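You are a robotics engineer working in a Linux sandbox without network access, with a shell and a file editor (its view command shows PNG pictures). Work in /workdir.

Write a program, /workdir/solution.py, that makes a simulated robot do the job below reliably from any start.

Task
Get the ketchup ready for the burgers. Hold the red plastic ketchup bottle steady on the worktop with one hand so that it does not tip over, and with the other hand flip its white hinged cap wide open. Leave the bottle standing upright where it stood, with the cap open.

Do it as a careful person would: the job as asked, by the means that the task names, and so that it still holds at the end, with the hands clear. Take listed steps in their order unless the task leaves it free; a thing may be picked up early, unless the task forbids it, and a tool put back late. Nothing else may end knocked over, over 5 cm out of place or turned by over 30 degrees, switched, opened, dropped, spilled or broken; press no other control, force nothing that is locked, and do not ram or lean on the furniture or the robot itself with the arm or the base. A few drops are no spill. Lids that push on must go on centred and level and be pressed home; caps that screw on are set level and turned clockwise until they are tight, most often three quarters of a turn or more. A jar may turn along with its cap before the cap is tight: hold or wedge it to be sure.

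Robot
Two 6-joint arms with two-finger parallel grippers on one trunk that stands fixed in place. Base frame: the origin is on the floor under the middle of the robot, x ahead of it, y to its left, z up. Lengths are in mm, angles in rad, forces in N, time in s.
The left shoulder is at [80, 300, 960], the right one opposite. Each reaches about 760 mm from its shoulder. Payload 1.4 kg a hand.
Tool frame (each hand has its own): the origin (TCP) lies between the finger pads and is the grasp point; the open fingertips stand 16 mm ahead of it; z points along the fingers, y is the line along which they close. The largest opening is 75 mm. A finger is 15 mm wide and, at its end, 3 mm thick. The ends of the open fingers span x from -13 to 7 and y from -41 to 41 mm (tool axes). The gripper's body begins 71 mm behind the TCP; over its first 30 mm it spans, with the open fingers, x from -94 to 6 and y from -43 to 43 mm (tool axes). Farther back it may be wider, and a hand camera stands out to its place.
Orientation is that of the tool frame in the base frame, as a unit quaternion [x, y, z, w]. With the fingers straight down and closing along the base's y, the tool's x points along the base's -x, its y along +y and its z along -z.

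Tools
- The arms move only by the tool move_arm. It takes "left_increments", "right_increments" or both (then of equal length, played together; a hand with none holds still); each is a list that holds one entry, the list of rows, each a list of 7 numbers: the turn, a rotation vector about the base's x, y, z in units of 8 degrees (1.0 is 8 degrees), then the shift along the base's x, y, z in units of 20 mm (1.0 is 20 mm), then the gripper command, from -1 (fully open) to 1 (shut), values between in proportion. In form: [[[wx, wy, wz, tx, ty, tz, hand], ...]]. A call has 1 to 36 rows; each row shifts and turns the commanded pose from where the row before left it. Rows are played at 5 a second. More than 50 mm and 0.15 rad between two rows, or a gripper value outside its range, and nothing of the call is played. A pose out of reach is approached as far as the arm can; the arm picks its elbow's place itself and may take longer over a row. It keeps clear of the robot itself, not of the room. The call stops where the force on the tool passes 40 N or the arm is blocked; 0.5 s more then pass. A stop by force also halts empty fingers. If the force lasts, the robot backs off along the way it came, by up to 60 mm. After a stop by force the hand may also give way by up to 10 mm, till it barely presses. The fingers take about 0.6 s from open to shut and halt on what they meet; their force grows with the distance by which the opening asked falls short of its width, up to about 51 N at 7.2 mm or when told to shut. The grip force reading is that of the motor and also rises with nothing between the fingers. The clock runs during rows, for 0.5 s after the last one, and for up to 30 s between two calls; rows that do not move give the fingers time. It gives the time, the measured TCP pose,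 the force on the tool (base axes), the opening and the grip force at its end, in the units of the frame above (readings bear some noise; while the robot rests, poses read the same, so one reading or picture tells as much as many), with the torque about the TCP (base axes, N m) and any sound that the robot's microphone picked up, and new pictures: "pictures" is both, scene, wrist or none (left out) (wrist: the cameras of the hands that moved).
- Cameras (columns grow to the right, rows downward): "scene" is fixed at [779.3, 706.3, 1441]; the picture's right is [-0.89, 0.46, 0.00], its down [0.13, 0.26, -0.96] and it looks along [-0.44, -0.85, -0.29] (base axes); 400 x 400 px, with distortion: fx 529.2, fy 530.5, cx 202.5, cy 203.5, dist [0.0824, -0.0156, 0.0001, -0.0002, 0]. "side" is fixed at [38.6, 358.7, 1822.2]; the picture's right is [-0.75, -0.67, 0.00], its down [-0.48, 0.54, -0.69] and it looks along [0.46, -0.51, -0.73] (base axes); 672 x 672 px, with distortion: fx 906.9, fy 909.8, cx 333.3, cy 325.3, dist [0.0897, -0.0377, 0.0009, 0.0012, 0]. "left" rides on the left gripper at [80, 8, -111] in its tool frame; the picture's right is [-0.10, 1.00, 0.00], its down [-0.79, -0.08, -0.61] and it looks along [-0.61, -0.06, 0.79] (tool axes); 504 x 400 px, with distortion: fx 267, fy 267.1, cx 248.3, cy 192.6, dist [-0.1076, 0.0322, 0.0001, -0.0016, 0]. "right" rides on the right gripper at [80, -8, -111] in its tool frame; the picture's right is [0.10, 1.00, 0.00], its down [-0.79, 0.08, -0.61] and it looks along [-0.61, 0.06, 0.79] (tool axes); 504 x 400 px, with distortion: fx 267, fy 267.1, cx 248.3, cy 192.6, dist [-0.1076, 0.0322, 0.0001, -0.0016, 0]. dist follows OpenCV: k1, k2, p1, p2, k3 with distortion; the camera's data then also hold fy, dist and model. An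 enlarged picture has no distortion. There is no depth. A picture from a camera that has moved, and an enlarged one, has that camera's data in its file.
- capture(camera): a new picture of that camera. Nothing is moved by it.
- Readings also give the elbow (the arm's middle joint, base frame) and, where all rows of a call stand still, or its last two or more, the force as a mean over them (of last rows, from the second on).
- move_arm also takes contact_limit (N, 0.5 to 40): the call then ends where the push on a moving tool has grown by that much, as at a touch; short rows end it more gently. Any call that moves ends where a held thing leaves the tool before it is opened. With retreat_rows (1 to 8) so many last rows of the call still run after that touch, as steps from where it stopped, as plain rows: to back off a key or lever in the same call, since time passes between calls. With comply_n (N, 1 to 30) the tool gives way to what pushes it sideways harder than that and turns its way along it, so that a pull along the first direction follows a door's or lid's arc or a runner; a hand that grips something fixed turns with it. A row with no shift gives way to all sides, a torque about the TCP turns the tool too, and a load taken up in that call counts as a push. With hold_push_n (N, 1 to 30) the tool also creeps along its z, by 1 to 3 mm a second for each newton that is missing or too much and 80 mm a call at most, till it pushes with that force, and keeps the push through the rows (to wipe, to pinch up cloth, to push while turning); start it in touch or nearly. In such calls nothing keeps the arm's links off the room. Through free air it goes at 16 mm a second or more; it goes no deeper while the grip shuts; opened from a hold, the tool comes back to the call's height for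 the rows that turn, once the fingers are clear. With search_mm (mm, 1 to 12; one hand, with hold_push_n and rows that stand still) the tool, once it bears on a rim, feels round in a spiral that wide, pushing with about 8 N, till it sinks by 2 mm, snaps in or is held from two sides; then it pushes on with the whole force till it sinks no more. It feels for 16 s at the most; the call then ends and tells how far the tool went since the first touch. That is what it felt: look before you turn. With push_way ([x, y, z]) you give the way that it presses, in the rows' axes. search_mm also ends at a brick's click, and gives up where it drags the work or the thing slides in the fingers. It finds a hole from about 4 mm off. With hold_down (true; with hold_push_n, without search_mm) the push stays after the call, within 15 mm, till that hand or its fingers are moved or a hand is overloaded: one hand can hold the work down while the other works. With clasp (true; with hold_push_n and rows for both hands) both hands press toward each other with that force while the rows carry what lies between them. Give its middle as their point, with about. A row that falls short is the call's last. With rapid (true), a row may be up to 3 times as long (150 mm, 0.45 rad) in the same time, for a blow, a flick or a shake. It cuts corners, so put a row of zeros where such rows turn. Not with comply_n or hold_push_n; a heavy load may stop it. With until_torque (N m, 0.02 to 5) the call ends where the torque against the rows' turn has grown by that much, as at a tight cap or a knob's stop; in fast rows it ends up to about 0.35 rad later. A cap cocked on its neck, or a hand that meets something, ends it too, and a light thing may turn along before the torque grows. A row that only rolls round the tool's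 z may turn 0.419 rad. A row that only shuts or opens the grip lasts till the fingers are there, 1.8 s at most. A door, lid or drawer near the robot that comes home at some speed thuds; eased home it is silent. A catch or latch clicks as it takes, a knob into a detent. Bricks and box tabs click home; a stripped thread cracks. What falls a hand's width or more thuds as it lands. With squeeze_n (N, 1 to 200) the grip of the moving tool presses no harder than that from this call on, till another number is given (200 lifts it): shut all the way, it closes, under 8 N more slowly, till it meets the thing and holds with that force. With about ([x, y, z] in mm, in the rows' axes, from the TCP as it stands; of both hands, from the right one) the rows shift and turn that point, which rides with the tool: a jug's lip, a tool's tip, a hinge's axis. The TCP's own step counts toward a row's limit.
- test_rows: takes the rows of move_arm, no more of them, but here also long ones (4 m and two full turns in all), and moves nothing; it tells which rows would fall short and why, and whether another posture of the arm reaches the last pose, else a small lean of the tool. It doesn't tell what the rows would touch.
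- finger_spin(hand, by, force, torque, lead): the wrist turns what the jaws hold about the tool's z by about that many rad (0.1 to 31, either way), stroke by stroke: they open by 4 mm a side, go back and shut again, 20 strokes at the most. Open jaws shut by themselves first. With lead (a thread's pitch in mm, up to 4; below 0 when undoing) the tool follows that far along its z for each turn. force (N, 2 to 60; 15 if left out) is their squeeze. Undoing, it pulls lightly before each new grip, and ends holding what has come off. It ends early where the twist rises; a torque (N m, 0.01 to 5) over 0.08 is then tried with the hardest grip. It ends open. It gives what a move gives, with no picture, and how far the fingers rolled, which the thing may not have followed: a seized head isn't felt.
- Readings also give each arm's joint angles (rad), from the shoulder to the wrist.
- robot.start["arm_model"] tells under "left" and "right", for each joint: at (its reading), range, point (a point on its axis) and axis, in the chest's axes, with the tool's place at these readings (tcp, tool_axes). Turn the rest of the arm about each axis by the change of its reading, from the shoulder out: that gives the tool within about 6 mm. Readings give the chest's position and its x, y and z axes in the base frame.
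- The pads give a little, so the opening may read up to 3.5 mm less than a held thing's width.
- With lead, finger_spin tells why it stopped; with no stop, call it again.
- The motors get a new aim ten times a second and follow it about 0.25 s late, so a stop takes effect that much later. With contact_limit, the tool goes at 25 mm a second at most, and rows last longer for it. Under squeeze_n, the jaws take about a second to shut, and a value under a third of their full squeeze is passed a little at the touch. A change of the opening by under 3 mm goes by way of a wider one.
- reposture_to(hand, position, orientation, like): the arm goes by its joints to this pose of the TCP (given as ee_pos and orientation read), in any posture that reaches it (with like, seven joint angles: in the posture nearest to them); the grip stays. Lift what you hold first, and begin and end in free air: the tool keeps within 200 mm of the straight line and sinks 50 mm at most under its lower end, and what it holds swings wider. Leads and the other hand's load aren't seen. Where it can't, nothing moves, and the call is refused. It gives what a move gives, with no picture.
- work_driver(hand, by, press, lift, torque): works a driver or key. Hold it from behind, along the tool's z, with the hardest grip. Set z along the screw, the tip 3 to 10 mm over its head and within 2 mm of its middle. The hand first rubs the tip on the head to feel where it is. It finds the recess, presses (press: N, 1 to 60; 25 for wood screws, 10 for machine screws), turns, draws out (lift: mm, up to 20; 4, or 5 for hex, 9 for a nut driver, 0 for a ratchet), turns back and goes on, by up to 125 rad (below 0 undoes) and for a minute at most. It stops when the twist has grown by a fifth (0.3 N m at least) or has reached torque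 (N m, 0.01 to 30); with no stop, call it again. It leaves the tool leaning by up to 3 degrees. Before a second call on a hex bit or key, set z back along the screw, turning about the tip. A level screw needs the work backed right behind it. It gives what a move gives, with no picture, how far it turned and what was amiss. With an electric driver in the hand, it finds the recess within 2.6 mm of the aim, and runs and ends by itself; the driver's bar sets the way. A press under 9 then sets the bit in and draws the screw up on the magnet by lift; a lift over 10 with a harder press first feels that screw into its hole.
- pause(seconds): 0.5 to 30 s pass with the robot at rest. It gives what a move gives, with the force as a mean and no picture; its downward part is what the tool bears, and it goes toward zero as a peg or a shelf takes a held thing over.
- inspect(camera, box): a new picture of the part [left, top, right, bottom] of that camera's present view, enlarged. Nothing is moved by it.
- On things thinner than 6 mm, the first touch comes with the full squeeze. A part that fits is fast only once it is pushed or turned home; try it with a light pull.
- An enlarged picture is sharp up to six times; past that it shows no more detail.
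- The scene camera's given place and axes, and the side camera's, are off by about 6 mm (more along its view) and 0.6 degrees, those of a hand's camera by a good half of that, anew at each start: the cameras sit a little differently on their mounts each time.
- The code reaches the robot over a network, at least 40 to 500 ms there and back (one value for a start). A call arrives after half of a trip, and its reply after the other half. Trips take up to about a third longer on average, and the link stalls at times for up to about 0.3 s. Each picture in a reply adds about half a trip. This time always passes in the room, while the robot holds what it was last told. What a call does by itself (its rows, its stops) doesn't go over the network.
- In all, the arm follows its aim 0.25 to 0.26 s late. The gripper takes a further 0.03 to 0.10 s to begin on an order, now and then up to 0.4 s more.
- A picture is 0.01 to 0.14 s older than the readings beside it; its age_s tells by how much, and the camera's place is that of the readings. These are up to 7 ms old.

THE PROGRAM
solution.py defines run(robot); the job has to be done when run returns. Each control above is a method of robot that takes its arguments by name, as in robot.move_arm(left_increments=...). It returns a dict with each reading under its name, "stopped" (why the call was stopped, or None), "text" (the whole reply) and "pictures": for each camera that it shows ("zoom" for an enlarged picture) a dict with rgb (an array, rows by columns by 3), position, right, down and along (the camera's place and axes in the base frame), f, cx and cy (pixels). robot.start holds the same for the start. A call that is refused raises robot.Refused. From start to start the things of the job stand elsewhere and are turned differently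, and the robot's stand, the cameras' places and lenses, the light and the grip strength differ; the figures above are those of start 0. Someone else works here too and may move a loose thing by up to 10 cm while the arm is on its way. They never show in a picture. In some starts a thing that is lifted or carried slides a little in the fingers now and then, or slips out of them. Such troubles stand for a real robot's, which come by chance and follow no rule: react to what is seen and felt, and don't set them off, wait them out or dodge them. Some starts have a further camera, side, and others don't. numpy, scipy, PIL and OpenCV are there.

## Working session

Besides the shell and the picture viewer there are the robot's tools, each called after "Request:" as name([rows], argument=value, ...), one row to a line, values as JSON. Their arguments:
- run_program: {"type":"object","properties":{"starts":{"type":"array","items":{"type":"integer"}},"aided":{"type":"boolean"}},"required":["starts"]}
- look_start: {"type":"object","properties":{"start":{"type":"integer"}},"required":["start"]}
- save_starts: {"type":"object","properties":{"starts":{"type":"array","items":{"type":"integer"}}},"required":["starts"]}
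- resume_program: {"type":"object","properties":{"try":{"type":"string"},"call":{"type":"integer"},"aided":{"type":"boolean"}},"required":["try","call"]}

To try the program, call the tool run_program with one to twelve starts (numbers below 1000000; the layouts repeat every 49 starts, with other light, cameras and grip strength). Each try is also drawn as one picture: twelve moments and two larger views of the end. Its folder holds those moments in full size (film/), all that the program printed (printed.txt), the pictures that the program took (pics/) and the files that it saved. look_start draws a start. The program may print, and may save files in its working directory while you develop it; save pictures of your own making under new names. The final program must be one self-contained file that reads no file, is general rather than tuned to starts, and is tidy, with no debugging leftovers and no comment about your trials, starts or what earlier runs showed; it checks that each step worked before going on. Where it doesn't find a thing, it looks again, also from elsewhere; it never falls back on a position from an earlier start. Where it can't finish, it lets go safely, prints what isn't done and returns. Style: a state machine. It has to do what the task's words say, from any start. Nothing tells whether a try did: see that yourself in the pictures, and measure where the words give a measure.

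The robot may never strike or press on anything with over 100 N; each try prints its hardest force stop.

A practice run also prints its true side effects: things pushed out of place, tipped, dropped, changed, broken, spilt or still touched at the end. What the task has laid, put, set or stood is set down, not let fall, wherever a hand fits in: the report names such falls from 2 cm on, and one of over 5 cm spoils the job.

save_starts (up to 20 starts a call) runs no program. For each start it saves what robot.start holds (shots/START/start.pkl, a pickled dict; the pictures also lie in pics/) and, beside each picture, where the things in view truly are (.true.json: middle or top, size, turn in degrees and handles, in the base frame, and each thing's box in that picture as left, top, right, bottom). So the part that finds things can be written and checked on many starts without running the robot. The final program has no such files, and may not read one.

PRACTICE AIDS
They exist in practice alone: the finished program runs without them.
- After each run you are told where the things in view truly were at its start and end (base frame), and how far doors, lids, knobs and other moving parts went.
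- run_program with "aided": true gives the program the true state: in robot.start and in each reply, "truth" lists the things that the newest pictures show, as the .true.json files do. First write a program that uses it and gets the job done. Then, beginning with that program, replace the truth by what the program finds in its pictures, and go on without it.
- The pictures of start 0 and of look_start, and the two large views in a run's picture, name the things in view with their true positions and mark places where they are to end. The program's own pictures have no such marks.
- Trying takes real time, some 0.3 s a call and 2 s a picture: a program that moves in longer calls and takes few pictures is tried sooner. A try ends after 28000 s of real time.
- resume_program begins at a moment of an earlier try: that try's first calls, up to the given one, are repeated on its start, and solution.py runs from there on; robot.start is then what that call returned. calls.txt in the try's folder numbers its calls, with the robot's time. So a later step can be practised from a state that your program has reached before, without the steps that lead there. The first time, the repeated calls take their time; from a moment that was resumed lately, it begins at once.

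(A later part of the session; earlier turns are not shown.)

```bash
cd /workdir && ls && cat src/a_head.py src/c_arm.py
```

```text
dev
ed.py
geo.py
grid.py
hold.py
kin0.py
lidsheet.py
lidshow.py
mk.sh
mk2.sh
mk3.sh
mkexp.py
mkfinal.sh
mkneck.py
mkreplay.py
mksig.py
mksight.py
mont.py
multi.py
pics
res.py
runs
shape.py
sheet.py
shots
solution.py
src
start0
summ.py
t_depth.py
t_find.py
t_find2.py
t_gap.py
t_gap2.py
t_lay.py
t_lay2.py
t_lid.py
t_lid2.py
t_lid3.py
t_lid4.py
t_mount.py
t_mount2.py
t_mount3.py
t_mount4.py
t_neck.py
t_neck2.py
t_pinch.py
t_plan.py
t_plan2.py
t_plan3.py
t_rel.py
t_sight.py
t_sight2.py
t_tilt.py
t_width.py
tips.py
trace.py
"""Hold the ketchup bottle with one hand and flip its cap wide open with the other.

Lengths are in mm, angles in degrees, forces in N. The bottle's own frame has its origin in the
middle of the foot, x along the broad side, z up, the cap's tab toward -y and its hinge toward +y.
"""
from collections import Counter
from enum import Enum, auto
from itertools import product
from typing import NamedTuple

import cv2
import numpy as np
from scipy.interpolate import PchipInterpolator
from scipy.ndimage import map_coordinates
from scipy.spatial.transform import Rotation

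UP = np.array([0.0, 0.0, 1.0])


# ---------------------------------------------------------------- geometry

def unit(v):
    return v / (np.linalg.norm(v, axis=-1, keepdims=True) + 1e-12)


def dot(a, b):
    return (a * b).sum(-1)


def paired(line):
    return np.stack([line[:-1], line[1:]], 1)


def lattice(extent, dimensions):
    return np.array(list(product(range(-extent, extent + 1), repeat=dimensions)))


def wrap(angle):
    return (angle + 180) % 360 - 180


def level(heading):
    return np.array([np.cos(np.radians(heading)), np.sin(np.radians(heading)), 0.0])


def heading_of(v):
    return np.degrees(np.arctan2(v[1], v[0]))


def turned(axis, angle):
    return Rotation.from_euler(axis, angle, degrees=True).as_matrix()


def tool_axes(heading, pitch, roll=0.0):
    """Axes of a hand that points along heading and pitch degrees below the level."""
    return Rotation.from_euler("ZYZ", [heading, 90 + pitch, roll], degrees=True).as_matrix()


class Pose(NamedTuple):
    place: np.ndarray
    axes: np.ndarray

    def out(self, points):
        return np.asarray(points, float) @ self.axes.T + self.place

    def into(self, points):
        return (np.asarray(points, float) - self.place) @ self.axes

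    def way_to(self, goal):
        turn = Rotation.from_matrix(goal.axes @ self.axes.T).as_rotvec(degrees=True)
        return turn, goal.place - self.place

    def halfway_to(self, goal):
        turn, shift = self.way_to(goal)
        half_turn = Rotation.from_rotvec(turn / 2, degrees=True).as_matrix()
        return Pose(self.place + shift / 2, half_turn @ self.axes)

    def shifted(self, shift):
        return Pose(self.place + shift, self.axes)

    def spun(self, angle):
        return Pose(self.place, self.axes @ turned("z", angle))

    @property
    def yaw(self):
        return heading_of(self.axes[:, 0])


# ---------------------------------------------------------------- the arms

FULL_OPENING = 75.0
UPPER_ARM, FOREARM, WRIST_LINK = 264.0, 252.0, 74.0
WRIST_IN_TOOL = np.array([-44.0, 0.0, -166.3])


class Arm:
    """One arm with its camera, and the bottle's pose as that arm's own readings have it."""

    def __init__(self, robot, side, readings):
        self.robot, self.side, self.readings = robot, side, readings
        self.base = np.array([60.0, 300.0 if side == "left" else -300.0, 960.0])
        self.opening = FULL_OPENING
        self.lean = np.eye(3)  # turns the orientation that is read into the true one
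        self.mount = np.zeros(3)  # where the camera truly sits, from its given place (tool axes)
        self.bottle = None
        self.heading = self.pitch = 0.0  # how the hand points at the bottle, in the bottle's frame

    @property
    def pose(self):
        axes = Rotation.from_quat(self.readings[self.side + "_orientation"]).as_matrix()
        return Pose(np.array(self.readings[self.side + "_ee_pos"], float), self.lean @ axes)

    @property
    def width(self):
        return self.readings[self.side + "_grip_width"]

    @property
    def squeeze(self):
        return self.readings[self.side + "_grasp_force"]

    def strain(self, pose):
        """Near 0 where the arm takes this pose with ease, from 1 on where it is at a limit."""
        wrist, ahead = pose.out(WRIST_IN_TOOL), pose.axes[:, 2]
        outward = unit((wrist - self.base) * [1, 1, 0])
        link = unit(dot(ahead, outward) * outward + ahead[2] * UP)
        span = wrist - WRIST_LINK * link - self.base - 20 * outward
        length = np.linalg.norm(span)
        cosine = (FOREARM ** 2 + length ** 2 - UPPER_ARM ** 2) / (2 * FOREARM * length)
        forearm = np.arctan2(span[2], dot(span, outward)) - np.arccos(np.clip(cosine, -1, 1))
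        bend = np.degrees(forearm - np.arctan2(link[2], dot(link, outward))) - 14
        aside = np.degrees(np.arccos(min(dot(link, ahead), 1)))
        return max((length - 450) / 60, (abs(bend) - 50) / 35, (aside - 45) / 38, 0.0)

    def play(self, steps, **options):
        """Play rows given as (turn, shift); gives why the call was stopped, or None."""
        grip = float(np.clip(1 - 2 * self.opening / FULL_OPENING, -1, 1))
        rows = [np.r_[np.asarray(turn) / 8, np.asarray(shift) / 20, grip].tolist()
                for turn, shift in steps]
        reply = self.robot.move_arm(**{self.side + "_increments": [rows]}, **options)
        self.readings.update(reply)
        return reply["stopped"]

    def shift(self, shifts, **options):
        return self.play([(np.zeros(3), shift) for shift in shifts], **options)

    def grip(self, opening, rows=1, **options):
        self.opening = opening
        return self.shift(np.zeros((rows, 3)), **options)

    def spread(self, opening):
        """Open the fingers; a stop by force halts them, so they are told again."""
        for _ in range(6):
            self.grip(opening)
            if self.width > opening - 3:
                return True
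        return False

    def follow(self, poses):
        return self.play([a.way_to(b) for a, b in zip(poses, poses[1:])])

    def move(self, goal, step=25.0, **options):
        turn, shift = self.pose.way_to(goal)
        rows = int(min(36, 1 + max(np.linalg.norm(shift) / step, np.linalg.norm(turn) / 6)))
        return self.play([(turn / rows, shift / rows)] * rows, **options)

    def settle(self, goal, within=1.5, tries=4, step=15.0):
        """The joints are soft, so the rest of the way is asked for again till the hand is there."""
        for _ in range(tries):
            self.move(goal, step)
            if np.linalg.norm(goal.place - self.pose.place) < within:
                break
        return np.linalg.norm(goal.place - self.pose.place)

    def corrected(self, picture):
        view, pose = View(picture), self.pose
        view.eye = pose.out(self.mount) + self.lean @ (view.eye - pose.place)
        view.axes = view.axes @ self.lean.T
        return view

    def look(self):
        return self.corrected(self.robot.capture(camera=self.side)["pictures"][self.side])

    def look_closer(self, view, point, radius):
        reply = self.robot.inspect(camera=self.side, box=box_around(view, point, radius))
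        return self.corrected(reply["pictures"]["zoom"])

    def learn_mount(self, view):
        """Find where the camera sits on the hand; tells whether the fingers showed well enough."""
        shift = locate_camera(view, self.pose, self.width)
        if shift is not None:
            self.mount = self.mount + shift
        return shift is not None

    def learn_lean(self, bottle):
        """The bottle stands upright, so the tilt that it shows is the hand's own."""
        tilt = Rotation.align_vectors([UP], [bottle.axes[:, 2]])[0].as_matrix()
        hand = self.pose.place
        self.lean = tilt @ self.lean
        self.bottle = Pose(hand + tilt @ (bottle.place - hand), tilt @ bottle.axes)

    def at(self, back, height, around=0.0, least_pitch=0.0):
        """Pose of the hand that points at the bottle's axis, back mm short of it."""
        heading = self.heading + around
        return Pose(self.bottle.out(height * UP - back * level(heading)),
                    self.bottle.axes @ tool_axes(heading, max(self.pitch, least_pitch)))

    def draw_back(self, back):
        """Draw a hand that is near the bottle straight back, to back mm short of its axis."""
        (place, axes), ahead = self.pose, self.bottle.axes @ level(self.heading)
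        rest = back + dot(place - self.bottle.place, ahead)
        if rest > 0 and np.linalg.norm((place - self.bottle.place)[:2]) < 150:
            self.move(Pose(place - rest * ahead, axes), 15)

    def lookout(self, heading):
        """A pose near the robot, over the worktop's edge, from which the camera surveys it."""
        return Pose(self.base + 215 * level(heading) + 130 * UP, tool_axes(heading, 35))

    def retire(self):
        self.draw_back(90)
        self.move(self.lookout(heading_of(self.bottle.place - self.base)), 30)

    def seek(self, heading):
        """Seek the bottle around that heading; gives the evidence for its tab's side, or None."""
        for aside in (0, -20, 20):
            self.move(self.lookout(heading + aside), 40)
            view = self.look()
            bottle = find_bottle(view, 5)
            if bottle is not None:
                view = self.look_closer(view, bottle.out(100 * UP), 140)
                bottle = find_bottle(view, 5)
            if bottle is not None:
                self.learn_lean(bottle)
                return tab_evidence(view, bottle)
        return None

    def sight(self, span, doubt):
        """The bottle's pose, if it shows within span mm of where it was."""
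        view = self.look()
        stayed = fit_bottle(view, self.bottle, doubt)
        moved = fit_bottle(view, slide_bottle(view, self.bottle, span), doubt)
        bottle, share = moved if moved[1] > stayed[1] + 0.05 else stayed
        enclosed = np.linalg.norm(self.bottle.into(self.pose.place)[:2]) < 40
        return bottle if share > (SCANT_FIT if enclosed else GOOD_FIT) else None

    def track(self, span):
        """Follow the bottle while it stands free; tells whether it is still there."""
        bottle = self.sight(span, np.array([15, 4, 6]) * span / 30)
        if bottle is not None:
            self.learn_lean(bottle)
        return bottle is not None

    def come_to(self, place):
        """Go to a place before the bottle, looking on the way; tells whether it is still there."""
        self.move(self.pose.halfway_to(self.at(*place)))
        if not self.track(40):
            return False
        self.move(self.at(*place))
        return self.track(40)

    def track_neck(self, span=15):
        """Follow the neck, which bends when the bottle is held; gives the close view or None."""
        view, doubt = self.look(), (span / 3, 3, 1)
        guess = slide_bottle(view, self.bottle, span, SHOULDER)
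        guess = fit_bottle(view, guess, doubt, above=SHOULDER)[0]
        view = self.look_closer(view, guess.out(190 * UP), 65)
        bottle, share = fit_bottle(view, guess, doubt, (4, 3, 2, 1.5, 1.5), SHOULDER)
        if share < FAIR_FIT:
            return None
        neck = COLLAR_FOOT * UP
        self.bottle = self.bottle.shifted(bottle.out(neck) - self.bottle.out(neck))
        return view
```

```bash
cd /workdir && cat src/d_job.py
```

```text
# ---------------------------------------------------------------- the job

# places of a hand: mm short of the bottle's axis, and height over the worktop
FAR_FROM_BODY = (115, 145)
BEFORE_BODY = (70, 122)
ON_BODY = (9, 117)
FAR_FROM_CAP = (90, 185)
CLEAR_OF_CAP = (90, 245)
BEFORE_CAP = (65, 222)
BESIDE_CAP = (45, 182)
ON_CAP = (3, 179)

HOLD_FORCE, FULL_FORCE = 25, 200
PINCH_PITCHES = (20, 15, 10, 5)  # the steeper the hand, the better its pads get under the lid
AROUND_CAP, PINCHED = 62, 26  # openings of the fingers
UNLATCHED, GAPING, WIDE_OPEN, FULLY_OPEN = 11, 32, 132, 146  # angles of the lid
IN_PLACE = 20  # how far from where it stood the bottle may be left


class State(Enum):
    WAKE = auto()
    SURVEY = auto()
    PLAN = auto()
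    APPROACH = auto()
    HOLD = auto()
    EXAMINE = auto()
    UNLATCH = auto()
    LIFT = auto()
    SWING = auto()
    RELEASE = auto()
    CHECK_BOTTLE = auto()
    PUT_BACK = auto()
    CHECK_CAP = auto()
    RESTART = auto()
    GIVE_UP = auto()
    END = auto()


MOST_VISITS = {State.SURVEY: 6, State.EXAMINE: 40, State.UNLATCH: 14, State.LIFT: 16,
               State.SWING: 6, State.PUT_BACK: 2}


class Job:
    """Each state is a method that acts, checks how that went and gives the next state."""

    def __init__(self, robot):
        self.robot = robot
        readings = dict(robot.start)
        self.arms = [Arm(robot, side, readings) for side in ("left", "right")]
        self.holder = self.opener = None
        self.home = None  # where the bottle stood, as the holder sees it from afar
        self.turn_needed = self.turn_made = 0.0
        self.lid_angle = 0.0
        self.lack = "the cap is not open"
        self.visits = Counter()

    def run(self):
        state = State.WAKE
        while state is not State.END:
            self.visits[state] += 1
            if self.visits[state] > MOST_VISITS.get(state, np.inf):
                state = State.GIVE_UP
            try:
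                state = getattr(self, state.name.lower())()
            except self.robot.Refused as refusal:
                print(f"The robot refused a call: {refusal}")
                state = State.END if state is State.GIVE_UP else State.GIVE_UP

    # ------------------------------------------------------------ states

    def wake(self):
        for arm in self.arms:
            mounted = arm.learn_mount(arm.corrected(self.robot.start["pictures"][arm.side]))
            place, axes = arm.pose
            outward = heading_of(place - arm.base)
            rise = max(arm.base[2] + 40 - place[2], 0)
            arm.move(Pose(place + rise * UP - 20 * level(outward), axes), 40)
            arm.move(arm.lookout(outward), 40)
            if not mounted:
                arm.learn_mount(arm.look())
        return State.SURVEY

    def survey(self):
        """Each arm finds the bottle with its own camera, as the arms' readings do not agree."""
        place, evidence = self.rough_place(), []
        for arm in self.arms:
            inward = -30 * np.sign(arm.base[1])
            evidence.append(arm.seek(inward if place is None else heading_of(place - arm.base)))
            if evidence[-1] is None:
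                self.lack = "no upright ketchup bottle is in sight, so its cap was not opened"
                return State.SURVEY
            place = arm.bottle.place
        surer = self.arms[int(np.argmax(evidence))].bottle
        for arm in self.arms:
            if abs(wrap(arm.bottle.yaw - surer.yaw)) > 90:
                arm.bottle = arm.bottle.spun(180)
        return State.PLAN

    def plan(self):
        choices = [(arms, turn, aside, pitch)
                   for arms in (self.arms, self.arms[::-1]) for pitch in (0, 10, 20)
                   for aside in range(30, 111, 10) for turn in range(-15, min(aside + 31, 71), 5)]
        self.assign(*min(choices, key=self.awkwardness))
        return State.APPROACH

    def approach(self):
        holder, opener = self.holder, self.opener
        self.lack = "no hold was got on the bottle, so its cap was not opened"
        if not opener.come_to(FAR_FROM_CAP):
            return State.RESTART
        opener.move(opener.at(*CLEAR_OF_CAP))
        if not holder.come_to(FAR_FROM_BODY):
            return State.RESTART
        self.home = holder.bottle.place
        return State.HOLD

    def hold(self):
        """Grip the bottle's body and turn its tab toward the other hand."""
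        if not self.take_hold():
            return State.RESTART
        self.lack = "the bottle could not be turned for its cap to be opened"
        if not self.turn_bottle(self.turn_needed):
            return State.RESTART
        self.holder.grip(self.holder.width - 3.5)  # no further, as the bottle goes soft when open
        return State.EXAMINE

    def examine(self):
        """Check the hold, measure the lid's angle and choose the stroke that suits it."""
        opener = self.opener
        if not self.holding():
            return State.RESTART
        self.steady()
        opener.opening = FULL_OPENING
        opener.settle(opener.at(*BEFORE_CAP), 5, 2)
        view = opener.track_neck() or opener.track_neck(60)
        if view is None:
            opener.move(opener.at(*FAR_FROM_CAP))
            return State.EXAMINE if opener.track_neck(60) else State.RESTART
        self.read_lid(opener, view)
        if self.lid_angle < UNLATCHED and self.visits[State.UNLATCH] <= self.visits[State.LIFT]:
            return State.UNLATCH
        if self.lid_angle < GAPING:
            return State.LIFT
        enough = FULLY_OPEN if self.visits[State.SWING] < 3 else WIDE_OPEN
        return State.SWING if self.lid_angle < enough else State.RELEASE

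    def unlatch(self):
        """Pinch the collar and slide up, so that the pads push the lid off its catch."""
        opener = self.opener
        pitch = next((pitch for pitch in PINCH_PITCHES
                      if opener.strain(opener.at(*ON_CAP, least_pitch=pitch)) < 0.85), 0)
        opener.opening = AROUND_CAP
        opener.settle(opener.at(*BESIDE_CAP, least_pitch=pitch), 3, 2)
        opener.track_neck()
        if opener.settle(opener.at(*ON_CAP, least_pitch=pitch), 2, 3) < 12:
            self.note('H%d' % pitch)
            opener.opening = PINCHED
            opener.shift([0 * UP] * 2 + [15 * UP] * 3, squeeze_n=FULL_FORCE)
            opener.opening = AROUND_CAP
            opener.shift([15 * UP])
            if not opener.spread(AROUND_CAP):
                self.lack = "the fingers did not come off the cap, which is not wide open"
                return State.RESTART
        self.note('')
        opener.draw_back(BEFORE_CAP[0])
        return State.EXAMINE

    def lift(self):
        """Run a fingertip up the collar's front, under the tab."""
        opener = self.opener
        opener.settle(self.fingertip_at(15, -36, 176), 3, 2)
        opener.track_neck()
        opener.settle(self.fingertip_at(-2, -22, 172), 1.5, 3)
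        inward = opener.bottle.axes[:, 1]
        for _ in range(4):
            opener.shift([14 * UP + 2.5 * inward] * 2)
            if opener.pose.place[2] > self.fingertip_at(0, -20, 198).place[2]:
                break
        self.note('up')
        opener.shift([7 * UP + 8 * inward] * 3)
        opener.draw_back(BEFORE_CAP[0])
        return State.EXAMINE

    def swing(self):
        """Push the lid over with a fingertip, which passes in under its rim and over the spout."""
        opener = self.opener
        entry = np.clip(180 + 41 * np.sin(np.radians(min(self.lid_angle, 90))), 202, 212)
        finish = 202 if self.lid_angle > 120 else 206
        for place, within in (((10, -32, entry + 2), 4), ((-3, -22, entry), 2), ((-3, -2, 212), 5),
                              ((-3, 30, 213), 4), ((-3, 48, finish), 4)):
            opener.settle(self.fingertip_at(*place), within, 2, 10)
        opener.move(self.fingertip_at(5, 15, 250))
        opener.draw_back(BEFORE_CAP[0])
        return State.EXAMINE

    def release(self):
        self.lack = "the fingers did not come off the bottle"
        return State.CHECK_BOTTLE if self.let_go() else State.GIVE_UP

    def check_bottle(self):
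        holder = self.holder
        holder.move(holder.at(*FAR_FROM_BODY))
        if not holder.track(40):
            found = holder.seek(heading_of(self.home - holder.base)) is not None
            if not (found and holder.come_to(FAR_FROM_BODY)):
                self.lack = "the bottle is not seen standing upright"
                return State.GIVE_UP
        away = np.linalg.norm((self.home - holder.bottle.place)[:2])
        self.lack = f"the bottle stands about {away:.0f} mm from where it stood"
        return State.PUT_BACK if away > IN_PLACE else State.CHECK_CAP

    def put_back(self):
        """Slide the bottle home, with most of its weight taken off its foot."""
        holder = self.holder
        way = (self.home - holder.bottle.place) * [1, 1, 0]
        if self.take_hold():
            holder.shift([6 * UP] * 3 + [way / 8] * 8 + [-6 * UP] * 3)
            holder.bottle = holder.bottle.shifted(way)
        return State.RELEASE

    def check_cap(self):
        holder = self.holder
        holder.settle(holder.at(*FAR_FROM_CAP), 5, 2)
        view = holder.track_neck()
        if view is None or self.read_lid(holder, view) < WIDE_OPEN:
            return State.RESTART
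        holder.retire()
        print(f"Done: the bottle stands in place, its cap about {self.lid_angle} degrees open.")
        return State.END

    def restart(self):
        if not self.let_go():
            return State.GIVE_UP
        self.holder.retire()
        return State.SURVEY

    def give_up(self):
        print(f"Not done: {self.lack}.")
        if self.holder and self.let_go():
            self.holder.retire()
        return State.END

    # ------------------------------------------------------------ looking and planning

    def rough_place(self):
        for camera in ("scene", "side"):
            if camera in self.robot.start["pictures"]:
                bottle = find_bottle(View(self.robot.capture(camera=camera)["pictures"][camera]), 1)
                if bottle is not None:
                    return bottle.place
        return None

    def read_lid(self, arm, view):
        likely = range(0, 121) if self.lid_angle < GAPING else range(GAPING, 151)
        self.lid_angle = measure_lid(view, arm.bottle, likely)
        self.lack = f"the cap is open by only about {self.lid_angle} degrees"
        return self.lid_angle

    def assign(self, arms, turn, aside, pitch):
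        """The holder faces a narrow side; the opener comes that far aside from facing the tab."""
        self.holder, self.opener = holder, opener = arms
        outward = heading_of(holder.bottle.place - holder.base)
        holder.heading = 0 if abs(wrap(holder.bottle.yaw - outward)) < 90 else 180
        self.turn_needed = -turn * np.sign(holder.base[1])
        opener.heading = 90 + aside * level(holder.heading)[0] + self.turn_needed
        holder.pitch, opener.pitch = 0, pitch

    def awkwardness(self, choice):
        """Grows as the arms near their limits or spread out toward the things at the sides."""
        self.assign(*choice)
        (holder, opener), turn, aside, pitch = choice
        cost = 0.012 * abs(turn) - 0.004 * pitch
        cost += 0.02 * max(60 - aside, 0) + (max(aside - 95, 0) / 18) ** 2
        hingeward = opener.bottle.spun(self.turn_needed).axes[:, 1]
        past_hinge = opener.at(0, 220).shifted((44 + 39 * np.sin(np.radians(aside))) * hingeward)
        for arm, pose in ((holder, holder.at(*FAR_FROM_BODY)), (holder, holder.at(*ON_BODY)),
                          (holder, holder.at(*ON_BODY, self.turn_needed)),
                          (opener, opener.at(*FAR_FROM_CAP)), (opener, opener.at(*CLEAR_OF_CAP)),
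                          (opener, opener.at(*ON_CAP, least_pitch=10)), (opener, past_hinge)):
            sprawl = abs(pose.out(WRIST_IN_TOOL)[1]) - abs(arm.base[1]) + 50
            cost += arm.strain(pose) ** 8 + (max(sprawl, 0) / 90) ** 2
        return cost

    def fingertip_at(self, short, y, height):
        """Pose of the open hand that puts the fingertip on the tab's side there."""
        opener, side = self.opener, level(self.holder.heading)[0]
        axes = opener.at(0, 0).axes
        tip = opener.bottle.out([-short * level(opener.heading)[0], y, height])
        return Pose(tip - axes @ [6.5, side * 39, 16], axes)

    # ------------------------------------------------------------ holding

    def holding(self):
        return self.holder.squeeze > 4 and 25 < self.holder.width < 60

    def take_hold(self):
        holder = self.holder
        for place, span in ((BEFORE_BODY, 20), (ON_BODY, 9)):
            holder.settle(holder.at(*place), span / 5, 3)
            if not holder.track(span):
                return False
        holder.settle(holder.at(*ON_BODY))
        holder.grip(0, squeeze_n=HOLD_FORCE)
        return self.holding()

    def turn_bottle(self, goal):
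        """Turn the held bottle on its foot, to goal degrees from how it stood; tells if it did."""
        holder = self.holder
        for _ in range(3):
            rest = goal - self.turn_made
            if abs(rest) < 8:
                return True
            angles = np.linspace(0, rest, int(abs(rest) / 5) + 2)
            holder.follow([holder.at(*ON_BODY, around) for around in angles])
            turn, shift = holder.at(*ON_BODY).way_to(holder.pose)
            holder.bottle = holder.bottle.shifted(shift * UP)  # heights read anew in a new posture
            for arm in self.arms:
                arm.bottle = arm.bottle.spun(turn[2])
            self.opener.heading -= turn[2]
            self.turn_made += turn[2]
            self.note('turn %d/%d' % (turn[2], rest))
            self.steady()
        return abs(goal - self.turn_made) < 20

    def steady(self):
        holder = self.holder
        goal = holder.at(*ON_BODY)
        if np.linalg.norm(goal.place - holder.pose.place) > 3:
            holder.move(goal, 8)

    def straighten(self):
        """Bring the holding hand over the bottle's foot, so that it does not rock when let go."""
        holder = self.holder
        for _ in range(3):
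            bottle = holder.sight(9, (8, 10, 5))
            self.tilt_note(bottle)
            if bottle is None:
                return
            overhang = ON_BODY[1] * bottle.axes[:, 2] * [1, 1, 0]
            if np.linalg.norm(overhang) < 5:
                return
            holder.shift([-overhang / 3] * 3)

    def let_go(self):
        """Take both hands off the bottle, gently; tells whether it stands free."""
        holder, opener = self.holder, self.opener
        if opener.opening < FULL_OPENING and not opener.spread(FULL_OPENING):
            return False
        opener.retire()
        if self.holding():
            self.turn_bottle(0)
            self.straighten()
            for opening in np.arange(holder.width + 4, 62, 5):
                holder.grip(opening, 2)
        self.turn_made = 0.0
        if not holder.spread(FULL_OPENING):
            return False
        holder.draw_back(FAR_FROM_CAP[0])
        return True


def run(robot):
    Job(robot).run()
```

```bash
cd /workdir && cat src/y_dev.py; cat mkfinal.sh mk3.sh ed.py; cat mkexp.py; ls runs | tail -30; cat runs/*055*4031*/printed.txt 2>/dev/null | head -80
```

```text
SH=[]
_fit=fit_bottle
def fit_bottle(*a,**k):
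    r=_fit(*a,**k); SH.append(r[1]); return r
_track=Arm.track
def track(s,span):
    ok=_track(s,span); print(' %d'%(100*SH[-1]),end=''); return ok
Arm.track=track
class Dev(Job):
    def note(s,t):
        B=s.opener; print('',t,'' if 'turn' in t else I(B.bottle.into(B.pose.place)),end=';')
    def plan(s):
        st=super().plan(); print(s.holder.side,int(s.turn_needed),int(s.opener.heading-s.turn_needed-90),s.opener.pitch,end=':'); return st
    def tilt_note(s,b):
        T=s.robot.T; R=s.holder.bottle.axes
        if T:
            ax=np.array(T['lid']['axis']); x=-ax; top=np.array(T['lid']['pivot'])-20*unit(np.cross(UP,x)); z=unit(top-T['bottle']['centre']); print(' tilt',I(np.degrees(z@R)[:2]),end='')
        print('/',None if b is None else I(np.degrees(b.axes[:,2]@R)[:2]),'%d'%(100*SH[-1]),end=';')
    def check_bottle(s):
        st=super().check_bottle(); r=s.robot
        print(' away',I(s.holder.bottle.place-s.home),I(np.subtract(r.T['bottle']['centre'],r.T0['bottle']['centre'])) if r.T0 else '',end=';'); return st
    def read_lid(s,arm,view):
        e=super().read_lid(arm,view); T=s.robot.T; a=T['lid']['now'] if T else -1
        print('\nLID %.0f/%s'%(a,e),'fit %d'%(100*SH[-1]),I(s.holder.bottle.into(s.holder.pose.place)),'%dN'%s.holder.squeeze,end=' ')
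        s.data.append(dict(view=dict(rgb=view.rgb,position=view.eye,right=view.axes[0],down=view.axes[1],along=view.axes[2],f=view.focal[0],fy=view.focal[1],cx=view.centre[0],cy=view.centre[1]),bottle=tuple(arm.bottle),angle=a,heading=arm.heading))
        return e
    def fingertip_at(s,*p):
        if p[2]==250:
            B=s.opener; print('tip',I(B.bottle.into(B.pose.out([6.5,level(s.holder.heading)[0]*39,16]))),I(s.holder.bottle.into(s.holder.pose.place)),end='')
        return super().fingertip_at(*p)
    def restart(s): print('RESTART'); return super().restart()
def run(robot):
    r=Logged(robot); j=Dev(r); j.data=[]
    try: j.run()
    finally: r.save(); pickle.dump(j.data,open('lids.pkl','wb'))
#!/bin/bash
cat src/a_head.py src/b_vision.py src/c_arm.py src/d_job.py > /tmp/core.py; grep -v 'self.note(\|self.tilt_note(' /tmp/core.py > solution.py; python3 -c "import solution"
#!/bin/bash
cat src/a_head.py src/b_vision.py src/c_arm.py src/d_job.py > /tmp/core.py; cat /tmp/core.py src/z_log.py src/${1:-y_dev}.py > solution.py; python3 -c "import solution"
def edit(p,*pairs):
    s=open(p).read()
    for a,b in pairs:
        assert s.count(a)==1,(a,s.count(a)); s=s.replace(a,b)
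    open(p,'w').write(s)
import pickle,sys
# usage: mkexp.py RUN POINT CAMS RAD SIZE  < body using C(i), shot(tag), grip(side,opening,rows)
run,P,cams,rad,size=sys.argv[1:6]
L=pickle.load(open(f'runs/{run}/out.pkl','rb'))
calls=[(n,kw) for n,kw,r in L]
body=''.join('        '+l for l in sys.stdin)
open('solution.py','w').write(open('/tmp/core.py').read()+'''
CALLS=%r
def run(robot):
    ims=[]; V={}; last={}
    def shot(tag,side='left'):
        row=[]; T={}
        for cam in %r:
            v=View(robot.capture(camera=cam)['pictures'][cam]) if cam not in V or cam in ('left','right') else V[cam]; V[cam]=v
            r=robot.inspect(camera=cam,box=box_around(v,np.array(%s,float),%s)); im=cv2.resize((255*(r['pictures']['zoom']['rgb'][...,::-1]/255)**.7).astype(np.uint8),(%s,)*2,interpolation=cv2.INTER_AREA); row.append(im[::-1,::-1] if cam in ('left','right') else im)
            T.update({t['name'].split()[-1]:t for t in r.get('truth') or []})
        print(tag,T.get('bottle',{}).get('centre'),T.get('lid',{}).get('pivot'),T.get('lid',{}).get('axis'),T.get('lid',{}).get('now'),*[last.get(side+k) for k in ('_ee_pos','_grip_width','_grasp_force')])
        ims.append(np.vstack(row))
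    def C(*I):
        for i in I: last.update(getattr(robot,CALLS[i][0])(**CALLS[i][1]))
    def grip(side,openings,**kw): last.update(robot.move_arm(**{side+'_increments':[[[0]*6+[1-2*o/75] for o in openings]]},**kw))
    try:
%s
    finally: cv2.imwrite('m.png',np.hstack(ims))
'''%(calls,cams.split(','),P,rad,size,body))
051_start2018
052_start2014
053_start2014
054_start2014
054_start2015
054_start2017
054_start3048
054_start3050
054_start3055
054_start3058
054_start3059
054_start3067
054_start3085
055_start4018
055_start4020
055_start4021
055_start4023
055_start4024
055_start4025
055_start4026
055_start4031
055_start4040
055_start4045
055_start4049
055_start4059
056_start4020
057_start4020
058_start4020
059_start4020
060_start4020
right 70 110 10: 97 96 86 84 84 51 turn 65/70 ;
LID -1/3 fit 80 [-12,-5,117] 21N  H10 [2,0,178];  [2,1,208];
LID -1/3 fit 70 [-7,6,117] 20N  up [-5,25,213];
LID -1/45 fit 87 [-7,5,118] 20N tip [-3,48,210] [-6,5,116]
LID -1/0 fit 91 [-8,3,115] 17N  H10 [3,0,179];  [-2,2,229];
LID -1/0 fit 93 [-12,1,113] 18N  up [-2,25,211];
LID -1/0 fit 95 [-11,0,113] 17N  H10 [2,3,179];  [-2,1,206];
LID -1/0 fit 94 [-12,-1,112] 16N  up [-4,28,209];
LID -1/0 fit 75 [-11,0,112] 17N  H10 [2,1,172];  [1,-1,195];
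LID -1/0 fit 78 [-11,-1,112] 17N  up [-8,37,229];
LID -1/3 fit 92 [-10,0,112] 17N  H10 [3,0,179];  [-12,0,214];
LID -1/0 fit 89 [-11,0,112] 17N  up [-5,29,212];
LID -1/0 fit 95 [-11,-1,112] 16N  H10 [3,1,177];  [-3,1,206];
LID -1/0 fit 90 [-11,0,112] 17N  up [-2,23,208];
LID -1/0 fit 91 [-10,0,112] 17N  H10 [3,3,179]; F!   [12,-5,209];
LID -1/0 fit 97 [-9,0,112] 17N  up [-7,28,210];
LID -1/0 fit 95 [-9,1,113] 17N  H10 [3,2,178];  [-2,-1,200];
LID -1/0 fit 90 [-9,0,112] 16N  up [-5,27,209];
LID -1/0 fit 87 [-9,0,113] 16N  H10 [2,0,178];  [-3,4,232];
LID -1/3 fit 86 [-10,0,112] 16N  up [-5,25,210];
LID -1/3 fit 95 [-9,1,113] 16N  H10 [2,1,177]; F!   [-1,-2,204];
LID -1/3 fit 97 [-10,0,112] 17N  up [-3,27,212];
LID -1/3 fit 87 [-9,1,113] 16N  H10 [3,2,181]; F!   [8,-7,206];
LID -1/3 fit 95 [-10,-1,112] 16N  up [-6,27,212];
LID -1/3 fit 86 [-9,0,113] 17N  H10 [4,2,178]; F!   [2,0,202];
LID -1/3 fit 97 [-10,0,112] 16N  up [-7,27,209];
LID -1/3 fit 89 [-10,1,113] 16N  H10 [4,2,178]; F!   [11,-6,207];
LID -1/0 fit 93 [-9,0,112] 16N  up [-5,26,210];
LID -1/3 fit 89 [-9,1,112] 16N  H10 [3,1,179];  [-2,-2,202];
LID -1/0 fit 88 [-10,0,112] 16N  up [-8,30,209];
LID -1/0 fit 83 [-10,1,112] 16N Not done: the cap is open by only about 0 degrees.
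 turn -64/-65 ;/ [2,0] 35;
```

```bash
cd /workdir && cat src/b_vision.py
```

```text
# ---------------------------------------------------------------- shapes

# height, half width, half depth and squareness of the body's cross-sections
SECTIONS = np.array([
    [0, 36.0, 23.0, 2.6], [5, 40.3, 24.9, 2.65], [20, 40.6, 25.7, 2.65], [40, 40.8, 26.2, 2.65],
    [60, 38.7, 25.6, 2.65], [75, 37.5, 25.1, 2.65], [90, 39.4, 25.6, 2.65],
    [110, 40.8, 25.9, 2.65], [128, 40.0, 25.3, 2.65], [140, 35.3, 22.3, 2.65],
    [152, 29.0, 19.8, 2.5], [165, 22.2, 19.8, 2.2], [175, 17.6, 17.8, 2.0], [182, 16.8, 16.8, 2.0]])
SECTION_AT = PchipInterpolator(SECTIONS[:, 0], SECTIONS[:, 1:])
# side (sign of y), lower edge, upper edge and share of the width; the larger is under the tab
LABELS = ((-1, 25.5, 112.0, 0.949), (1, 30.0, 98.9, 0.880))
CAP_RADIUS = 20.0
SHOULDER = 135.0
COLLAR_FOOT, COLLAR_TOP = 181.0, 197.0
HINGE = np.array([0.0, 20.5, 198.5])
LID_RIMS = (-1.0, 9.5)  # heights of the shut lid's lower and upper rim over the hinge
# corners of a finger's outline in the tool frame, with y counted from its pad
FINGER = np.array([[-17, 0.9, 3.5], [-4, 0.9, 16], [6.1, 1.0, 16], [6.1, 3.15, 16],
                   [6.1, 7.15, -9], [6.1, 11.85, -22]])


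def skin(z, bearing):
    a, b, n = np.moveaxis(SECTION_AT(z), -1, 0)
    r = (np.abs(np.cos(bearing) / a) ** n + np.abs(np.sin(bearing) / b) ** n) ** (-1 / n)
    return np.stack([r * np.cos(bearing), r * np.sin(bearing), z + 0 * r], -1)


def skin_and_normal(z, bearing):
    p = skin(z, bearing)
    return p, unit(np.cross(skin(z, bearing + 1e-3) - p, skin(z + 0.05, bearing) - p))


def label_span(z, share):
    a, b, n = np.moveaxis(SECTION_AT(z), -1, 0)
    return np.arctan2(a * share, b * (1 - share ** n) ** (1 / n))


def border_lines():
    """Points where the red ends on the skin, with normal, tangent and the way out of the red."""
    lines = [(np.full(56, 2.0), np.linspace(-np.pi, np.pi, 56, endpoint=False), -1, 0)]
    for side, low, high, share in LABELS:
        z, across = np.linspace(low + 3, high - 3, 24), np.linspace(-0.95, 0.95, 24)
        middle = side * np.pi / 2
        lines += [(z, middle + s * label_span(z, share), 0, -s) for s in (1, -1)]
        lines += [(np.full(24, h), middle + across * label_span(h, share), s, 0)
                  for h, s in ((low, 1), (high, -1))]
    parts = []
    for z, bearing, rise, swing in lines:
        p, normal = skin_and_normal(z, bearing)
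        out = skin(z + 0.1 * rise, bearing + 0.002 * swing) - p
        parts.append([p, normal, np.gradient(p, axis=0), out])
    return np.concatenate(parts, axis=1)


SKIN = skin_and_normal(np.arange(3, COLLAR_FOOT, 2.0)[:, None], np.linspace(0, 2 * np.pi, 121))
BORDERS = border_lines()


def red_outline(eye):
    """Edges of the red as seen from eye (bottle frame): points and the way out of the red."""
    p, n = SKIN
    facing = dot(eye - p, n)
    i, j = np.nonzero(facing[:, :-1] * facing[:, 1:] < 0)
    share = (facing[i, j] / (facing[i, j] - facing[i, j + 1]))[:, None]
    rim, rim_out = (a[i, j] + share * (a[i, j + 1] - a[i, j]) for a in (p, n))
    bare = np.ones(len(rim), bool)
    for side, low, high, width in LABELS:
        bearing = np.abs(np.arctan2(rim[:, 0], side * rim[:, 1]))
        bare &= ((rim[:, 2] < low - 2) | (rim[:, 2] > high + 2)
                 | (bearing > label_span(rim[:, 2], width) + 0.25))

    p, n, tangent, out = BORDERS
    view = unit(eye - p)
    across = np.cross(tangent, view)
    across *= np.sign(dot(across, out))[:, None]
    shown = dot(unit(view[:, :2]), unit(n[:, :2])) > 0.3
    points, ways = np.vstack([rim[bare], p[shown]]), np.vstack([rim_out[bare], across[shown]])

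    radius = SECTIONS[-1, 1]
    if eye[2] > COLLAR_FOOT:
        radius = CAP_RADIUS
        rise = (COLLAR_FOOT - points[:, 2:]) / (eye[2] - points[:, 2:])
        clear = np.linalg.norm((points + (eye - points) * rise)[:, :2], axis=1) > radius + 1.5
        points, ways = points[clear], ways[clear]
    bearing = np.arctan2(eye[1], eye[0]) + np.linspace(-0.85, 0.85, 30)
    collar = np.c_[radius * np.cos(bearing), radius * np.sin(bearing), np.full(30, COLLAR_FOOT)]
    across = np.cross(np.gradient(collar, axis=0), eye - collar)
    return np.vstack([points, collar]), unit(np.vstack([ways, across * np.sign(across[:, 2:])]))


def lid_outline(eye, angle, clear=0.0):
    """Pairs of points along the lid's edges that eye (bottle frame) sees clear of the collar."""
    lid = Pose(HINGE, turned("x", -angle))
    middle = -HINGE * [0, 1, 0]
    sight = lid.into(eye) - middle
    outward = np.array([level(bearing) for bearing in range(0, 361, 6)])
    ring = middle + CAP_RADIUS * outward
    near = outward[1:] @ sight > CAP_RADIUS
    low, high = LID_RIMS
    lines = [(ring + low * UP, near | (sight[2] < low)),
             (ring + high * UP, near | (sight[2] > high))]
    lines += [(point + np.linspace(low, high, 5)[:, None] * UP, slice(None))
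              for point in ring[1:][near != np.roll(near, -1)]]
    pairs = lid.out(np.vstack([paired(line)[shown] for line, shown in lines]))
    x, y, z = (pairs[:, :1] + unit(eye - pairs[:, :1]) * np.arange(0, 90, 1.5)[:, None]).T
    behind_collar = (np.hypot(x, y) < CAP_RADIUS + 2) & (z < COLLAR_TOP + clear)
    return pairs[~behind_collar.any(0)]


def finger_outline(width):
    """Pairs of points along the edges that a hand's camera sees of its fingers (tool frame)."""
    line = np.vstack([np.linspace(a, b, int(np.linalg.norm(b - a) / 2.5) + 1, endpoint=False)
                      for a, b in zip(FINGER, FINGER[1:])]) + [0, width / 2, 0]
    return np.vstack([paired(line), paired(line * [1, -1, 1])])


# ---------------------------------------------------------------- seeing

RED = 0.24  # least (R - G) / (R + G + B) of the bottle's plastic
GOOD_FIT = 0.42  # least share of the outline that has to lie on red edges
FAIR_FIT = 0.28  # the same for the neck, which the grip bends
SCANT_FIT = 0.18  # the same with the bottle between the fingers
FAINT_EDGE = 0.006  # least relative change of brightness over a mm that counts as an edge
CHANCE_MATCH = 0.27  # how well a line runs along edges that have nothing to do with it
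CLEAR_FINGERS = 40  # least support for the fingers' outline


def sample(image, uv):
    return map_coordinates(image, [uv[..., 1], uv[..., 0]], order=1, mode="nearest")


class View:
    """A picture with its camera."""

    def __init__(self, picture):
        self.rgb = picture["rgb"]
        self.eye = np.array(picture["position"], float)
        self.axes = np.array([picture["right"], picture["down"], picture["along"]], float)
        self.focal = np.array([picture["f"], picture.get("fy", picture["f"])])
        self.centre = np.array([picture["cx"], picture["cy"]])
        self.dist = np.array(picture.get("dist", np.zeros(5)), float)
        self.size = np.array(self.rgb.shape[1::-1])
        smooth = cv2.GaussianBlur(self.rgb.astype(np.float32), (0, 0), 0.8)
        self.red = smooth[..., 0] - 1.25 * smooth[..., 1]
        self.redness = (smooth[..., 0] - smooth[..., 1]) / (smooth.sum(2) + 20)

    def project(self, points):
        q = (np.asarray(points) - self.eye) @ self.axes.T
        x, y = np.moveaxis(q[..., :2] / np.maximum(q[..., 2:], 1), -1, 0)
        k1, k2, p1, p2, k3 = self.dist
        r2 = np.minimum(x * x + y * y, 2.5)
        k = 1 + r2 * (k1 + r2 * (k2 + r2 * k3))
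        bent = [x * k + 2 * p1 * x * y + p2 * (r2 + 2 * x * x),
                y * k + 2 * p2 * x * y + p1 * (r2 + 2 * y * y)]
        return np.stack(bent, -1) * self.focal + self.centre

    def rays(self, uv):
        flat = (np.asarray(uv, float).reshape(-1, 1, 2) - self.centre) / self.focal
        xy = cv2.undistortPoints(flat, np.eye(3), self.dist).reshape(-1, 2)
        return unit(np.c_[xy, np.ones(len(xy))] @ self.axes)

    def scale(self, points):
        """Pixels to the mm at these points."""
        return self.focal[0] / np.maximum((points - self.eye) @ self.axes[2], 1)

    def inside(self, uv, margin=3):
        return ((uv > margin) & (uv < self.size - 1 - margin)).all(-1)


def red_edge_offsets(view, points, ways, reach):
    """Seek the end of the red along each way: offset in mm, way in the picture, whether found."""
    uv, scale = view.project(points), view.scale(points)
    tangent = view.project(points + 0.2 * np.cross(ways, unit(points - view.eye))) - uv
    across = unit(np.c_[tangent[:, 1], -tangent[:, 0]])
    across *= np.sign(dot(across, view.project(points + 0.2 * ways) - uv))[:, None]
    span = int(reach * np.median(scale) + 2)
    steps = np.arange(-span - 4, span + 4.01, 0.5)
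    track = uv[:, None] + across[:, None] * steps[None, :, None]
    red, redness = sample(view.red, track), sample(view.redness, track)
    steps, track = steps[8:-8], track[:, 8:-8]
    drop, before, after = red[:, 6:-10] - red[:, 10:-6], redness[:, 2:-14], redness[:, 14:-2]
    deeper = sample(view.redness, track - (across * 3 * scale[:, None])[:, None])
    edge = ((np.maximum(deeper, before) > 0.22) & (before > 0.14) & (drop > 5)
            & (after < np.minimum(0.6 * before, 0.25)) & view.inside(track))
    row = np.arange(len(points))
    best = np.argmax(np.where(edge, drop, -1) * (1 - 0.4 * np.abs(steps) / span), 1)
    found = edge[row, best] & (best > 0) & (best < len(steps) - 1)
    best = np.clip(best, 1, len(steps) - 2)
    a, b, c = drop[row, best - 1], drop[row, best], drop[row, best + 1]
    pixels = steps[best] + 0.5 * np.clip((a - c) / (2 * np.minimum(a - 2 * b + c, -1e-6)), -1, 1)
    return pixels / scale, across, found


def shown_outline(view, bottle, above):
    points, ways = red_outline(bottle.into(view.eye))
    keep = (points[:, 2] >= above) & view.inside(view.project(bottle.out(points)))
    return bottle.out(points[keep]), ways[keep] @ bottle.axes.T


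def fit_bottle(view, bottle, doubt, reaches=(8, 8, 6, 4, 3, 2, 1.5, 1.5), above=0.0):
    """Lay the bottle's outline on the red edges; gives its pose and the share of edges that fit.

    doubt is how far the given pose may be off: shift, tilt and yaw.
    """
    shift, tilt, yaw = doubt
    stiffness = 1 / np.r_[[shift] * 3, np.radians([tilt, tilt, yaw])] ** 2
    pivot = np.array([0, 0, (above + COLLAR_FOOT) / 2])
    total = np.zeros(6)
    for reach in reaches:
        points, ways = shown_outline(view, bottle, above)
        if len(points) < 30:
            return bottle, 0.0
        offsets, across, found = red_edge_offsets(view, points, ways, reach)
        if found.sum() < 15:
            return bottle, 0.0
        middle, uv = bottle.out(pivot), view.project(points)
        slope = np.stack([dot(view.project(points + 0.1 * e) - uv, across) for e in np.eye(3)], 1)
        slope *= 10 / view.scale(points)[:, None]
        jacobian, offsets = np.c_[slope, np.cross(points - middle, slope)][found], offsets[found]
        prior, step = stiffness * reach ** 2, np.zeros(6)
        for width in (0.6, 0.6, 0.25, 0.25, 0.25, 0.25):
            weighed = jacobian.T / (1 + ((offsets - jacobian @ step) / (reach * width)) ** 2) ** 2
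            step = np.linalg.solve(weighed @ jacobian + np.diag(prior),
                                   weighed @ offsets - prior * total)
        total += step
        axes = Rotation.from_rotvec(step[3:]).as_matrix() @ bottle.axes
        bottle = Pose(middle + step[:3] - axes @ pivot, axes)
    return bottle, np.sum(np.abs(offsets - jacobian @ step) < 0.8) / len(points)


def slide_bottle(view, bottle, span, above=0.0):
    """Shift the bottle, across the view mostly, to where its outline best encloses red."""
    points, ways = (a[::3] for a in shown_outline(view, bottle, above))
    if len(points) < 10:
        return bottle
    ahead = unit(points.mean(0) - view.eye)
    aside = unit(np.cross(ahead, UP))
    steps = np.arange(-span, span + 0.1, 3)
    grid = np.array(np.meshgrid(steps, steps, [-0.3 * span, 0, 0.3 * span])).reshape(3, -1).T
    shifts = grid @ np.array([aside, np.cross(aside, ahead), ahead])
    mask = cv2.GaussianBlur((view.redness > RED).astype(np.float32), (0, 0), 1.5)
    inner, outer = (view.project(points + s * ways + shifts[:, None]) for s in (-3, 3))
    score = (sample(mask, inner) - sample(mask, outer)) * (view.inside(inner) & view.inside(outer))
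    return Pose(bottle.place + shifts[np.argmax(score.sum(1))], bottle.axes)


def red_patches(view):
    """For the largest red patches: level direction, breadth and rise of the top (as slopes)."""
    _, patch, stats, _ = cv2.connectedComponentsWithStats((view.redness > RED).astype(np.uint8))
    area = stats[:, cv2.CC_STAT_AREA]
    for k in 1 + np.argsort(-area[1:])[:3]:
        if area[k] >= 100:
            rays = view.rays(np.argwhere(patch == k)[:, ::-1])
            ahead = unit(rays.mean(0) * [1, 1, 0])
            aside, rise = np.array([np.cross(UP, ahead), UP]) @ rays.T / (rays @ ahead)
            yield ahead, np.ptp(aside) + 3 / view.focal[0], rise.max()


def tab_evidence(view, bottle):
    """Above zero if the taller label, which is under the tab, lies where this pose has it."""
    evidence = 0.0
    for side in (-1, 1):
        bearing = side * np.pi / 2 + np.linspace(-0.9, 0.9, 19)
        p, n = skin_and_normal(np.array([[102.5], [104.0], [105.5]]), bearing[None])
        uv = view.project(bottle.out(p))
        weight = np.maximum(dot(unit(bottle.into(view.eye) - p), n) - 0.15, 0) * view.inside(uv)
        evidence += side * np.mean(weight * np.sign(sample(view.redness, uv) - RED))
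    return evidence


def find_bottle(view, tilt):
    """Seek the bottle in the whole view; gives its pose or None."""
    doubt = (100, tilt, 25)
    for ahead, breadth, rise in red_patches(view):
        tries = []
        for yaw in range(0, 360, 20):
            axes = turned("z", yaw)
            distance = np.ptp(SKIN[0] @ axes.T @ np.cross(UP, ahead)) / breadth
            guess = Pose(view.eye + distance * (ahead + rise * UP) - COLLAR_FOOT * UP, axes)
            tries.append(fit_bottle(view, guess, doubt, (14, 10, 8, 6, 4, 2.5, 1.5)))
        bottle = max(tries, key=lambda t: t[1])[0]
        if tab_evidence(view, bottle) < 0:
            bottle = bottle.spun(180)
        bottle, share = fit_bottle(view, bottle, doubt)
        if share > GOOD_FIT:
            return bottle
    return None


class Edges:
    """The directions of a picture's edges, however faint, at the scale of a thing near point."""

    def __init__(self, view, point):
        self.size, self.scale = view.size, view.scale(point)
        smooth = cv2.GaussianBlur(view.rgb.astype(np.float32), (0, 0), 0.55 * self.scale)
        right, down = (cv2.Sobel(np.log(smooth + 20), -1, *order) * self.scale / 8
                       for order in ((1, 0), (0, 1)))
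        grain = -((right + 1j * down) ** 2).mean(2)  # each edge's direction, as a doubled angle
        self.grain = grain / (np.abs(grain) + FAINT_EDGE ** 2)

    def support(self, ends):
        """How well short lines, given by their ends in pixels, run along the edges."""
        along = (ends[..., 1, :] - ends[..., 0, :]) @ [1, 1j] / self.scale
        u, v = np.clip(ends.mean(-2) + 0.5, 0, self.size - 1).astype(int).T
        match = np.maximum((self.grain[v, u].T * np.exp(-2j * np.angle(along))).real, 0) ** 4
        return dot(match - CHANCE_MATCH, np.abs(along))


def measure_lid(view, bottle, likely):
    """The angle at which the lid's outline lies best along the picture's edges.

    Angles outside the likely range need more evidence.
    """
    edges, shifts = Edges(view, bottle.out(HINGE)), lattice(6, 2)

    def score(angle, clear):
        ends = view.project(bottle.out(lid_outline(bottle.into(view.eye), angle, clear)))
        support = edges.support(ends + edges.scale * shifts[:, None, None])
        return np.max(support - 0.3 * dot(shifts, shifts))

    # The collar's upper edge would pass for a shut lid's lower one, so it counts only in the end.
    rough = max(range(0, 151, 3), key=lambda angle: score(angle, 4) + 10 * (angle in likely))
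    return max(range(max(rough - 9, 0), rough + 10, 3), key=lambda angle: score(angle, 0))


def locate_camera(view, hand, width):
    """The shift of a hand's camera (tool axes) that makes the fingers show where they are."""
    edges, fingers, shift = Edges(view, hand.place), finger_outline(width), np.zeros(3)
    for shifts in (1.75 * lattice(8, 3), 0.6 * lattice(5, 3)):
        support = edges.support(view.project(hand.out(fingers - shift - shifts[:, None, None])))
        shift += np.average(shifts, 0, np.exp((support - support.max()) / 3))
    return shift if support.max() > CLEAR_FINGERS else None


def box_around(view, point, radius):
    """The part of the view that shows radius mm around point."""
    half = int(min(radius * view.scale(point), view.size.min() / 2))
    u, v = np.clip(view.project(point), half, view.size - half).astype(int).tolist()
    return [u - half, v - half, u + half, v + half]
```

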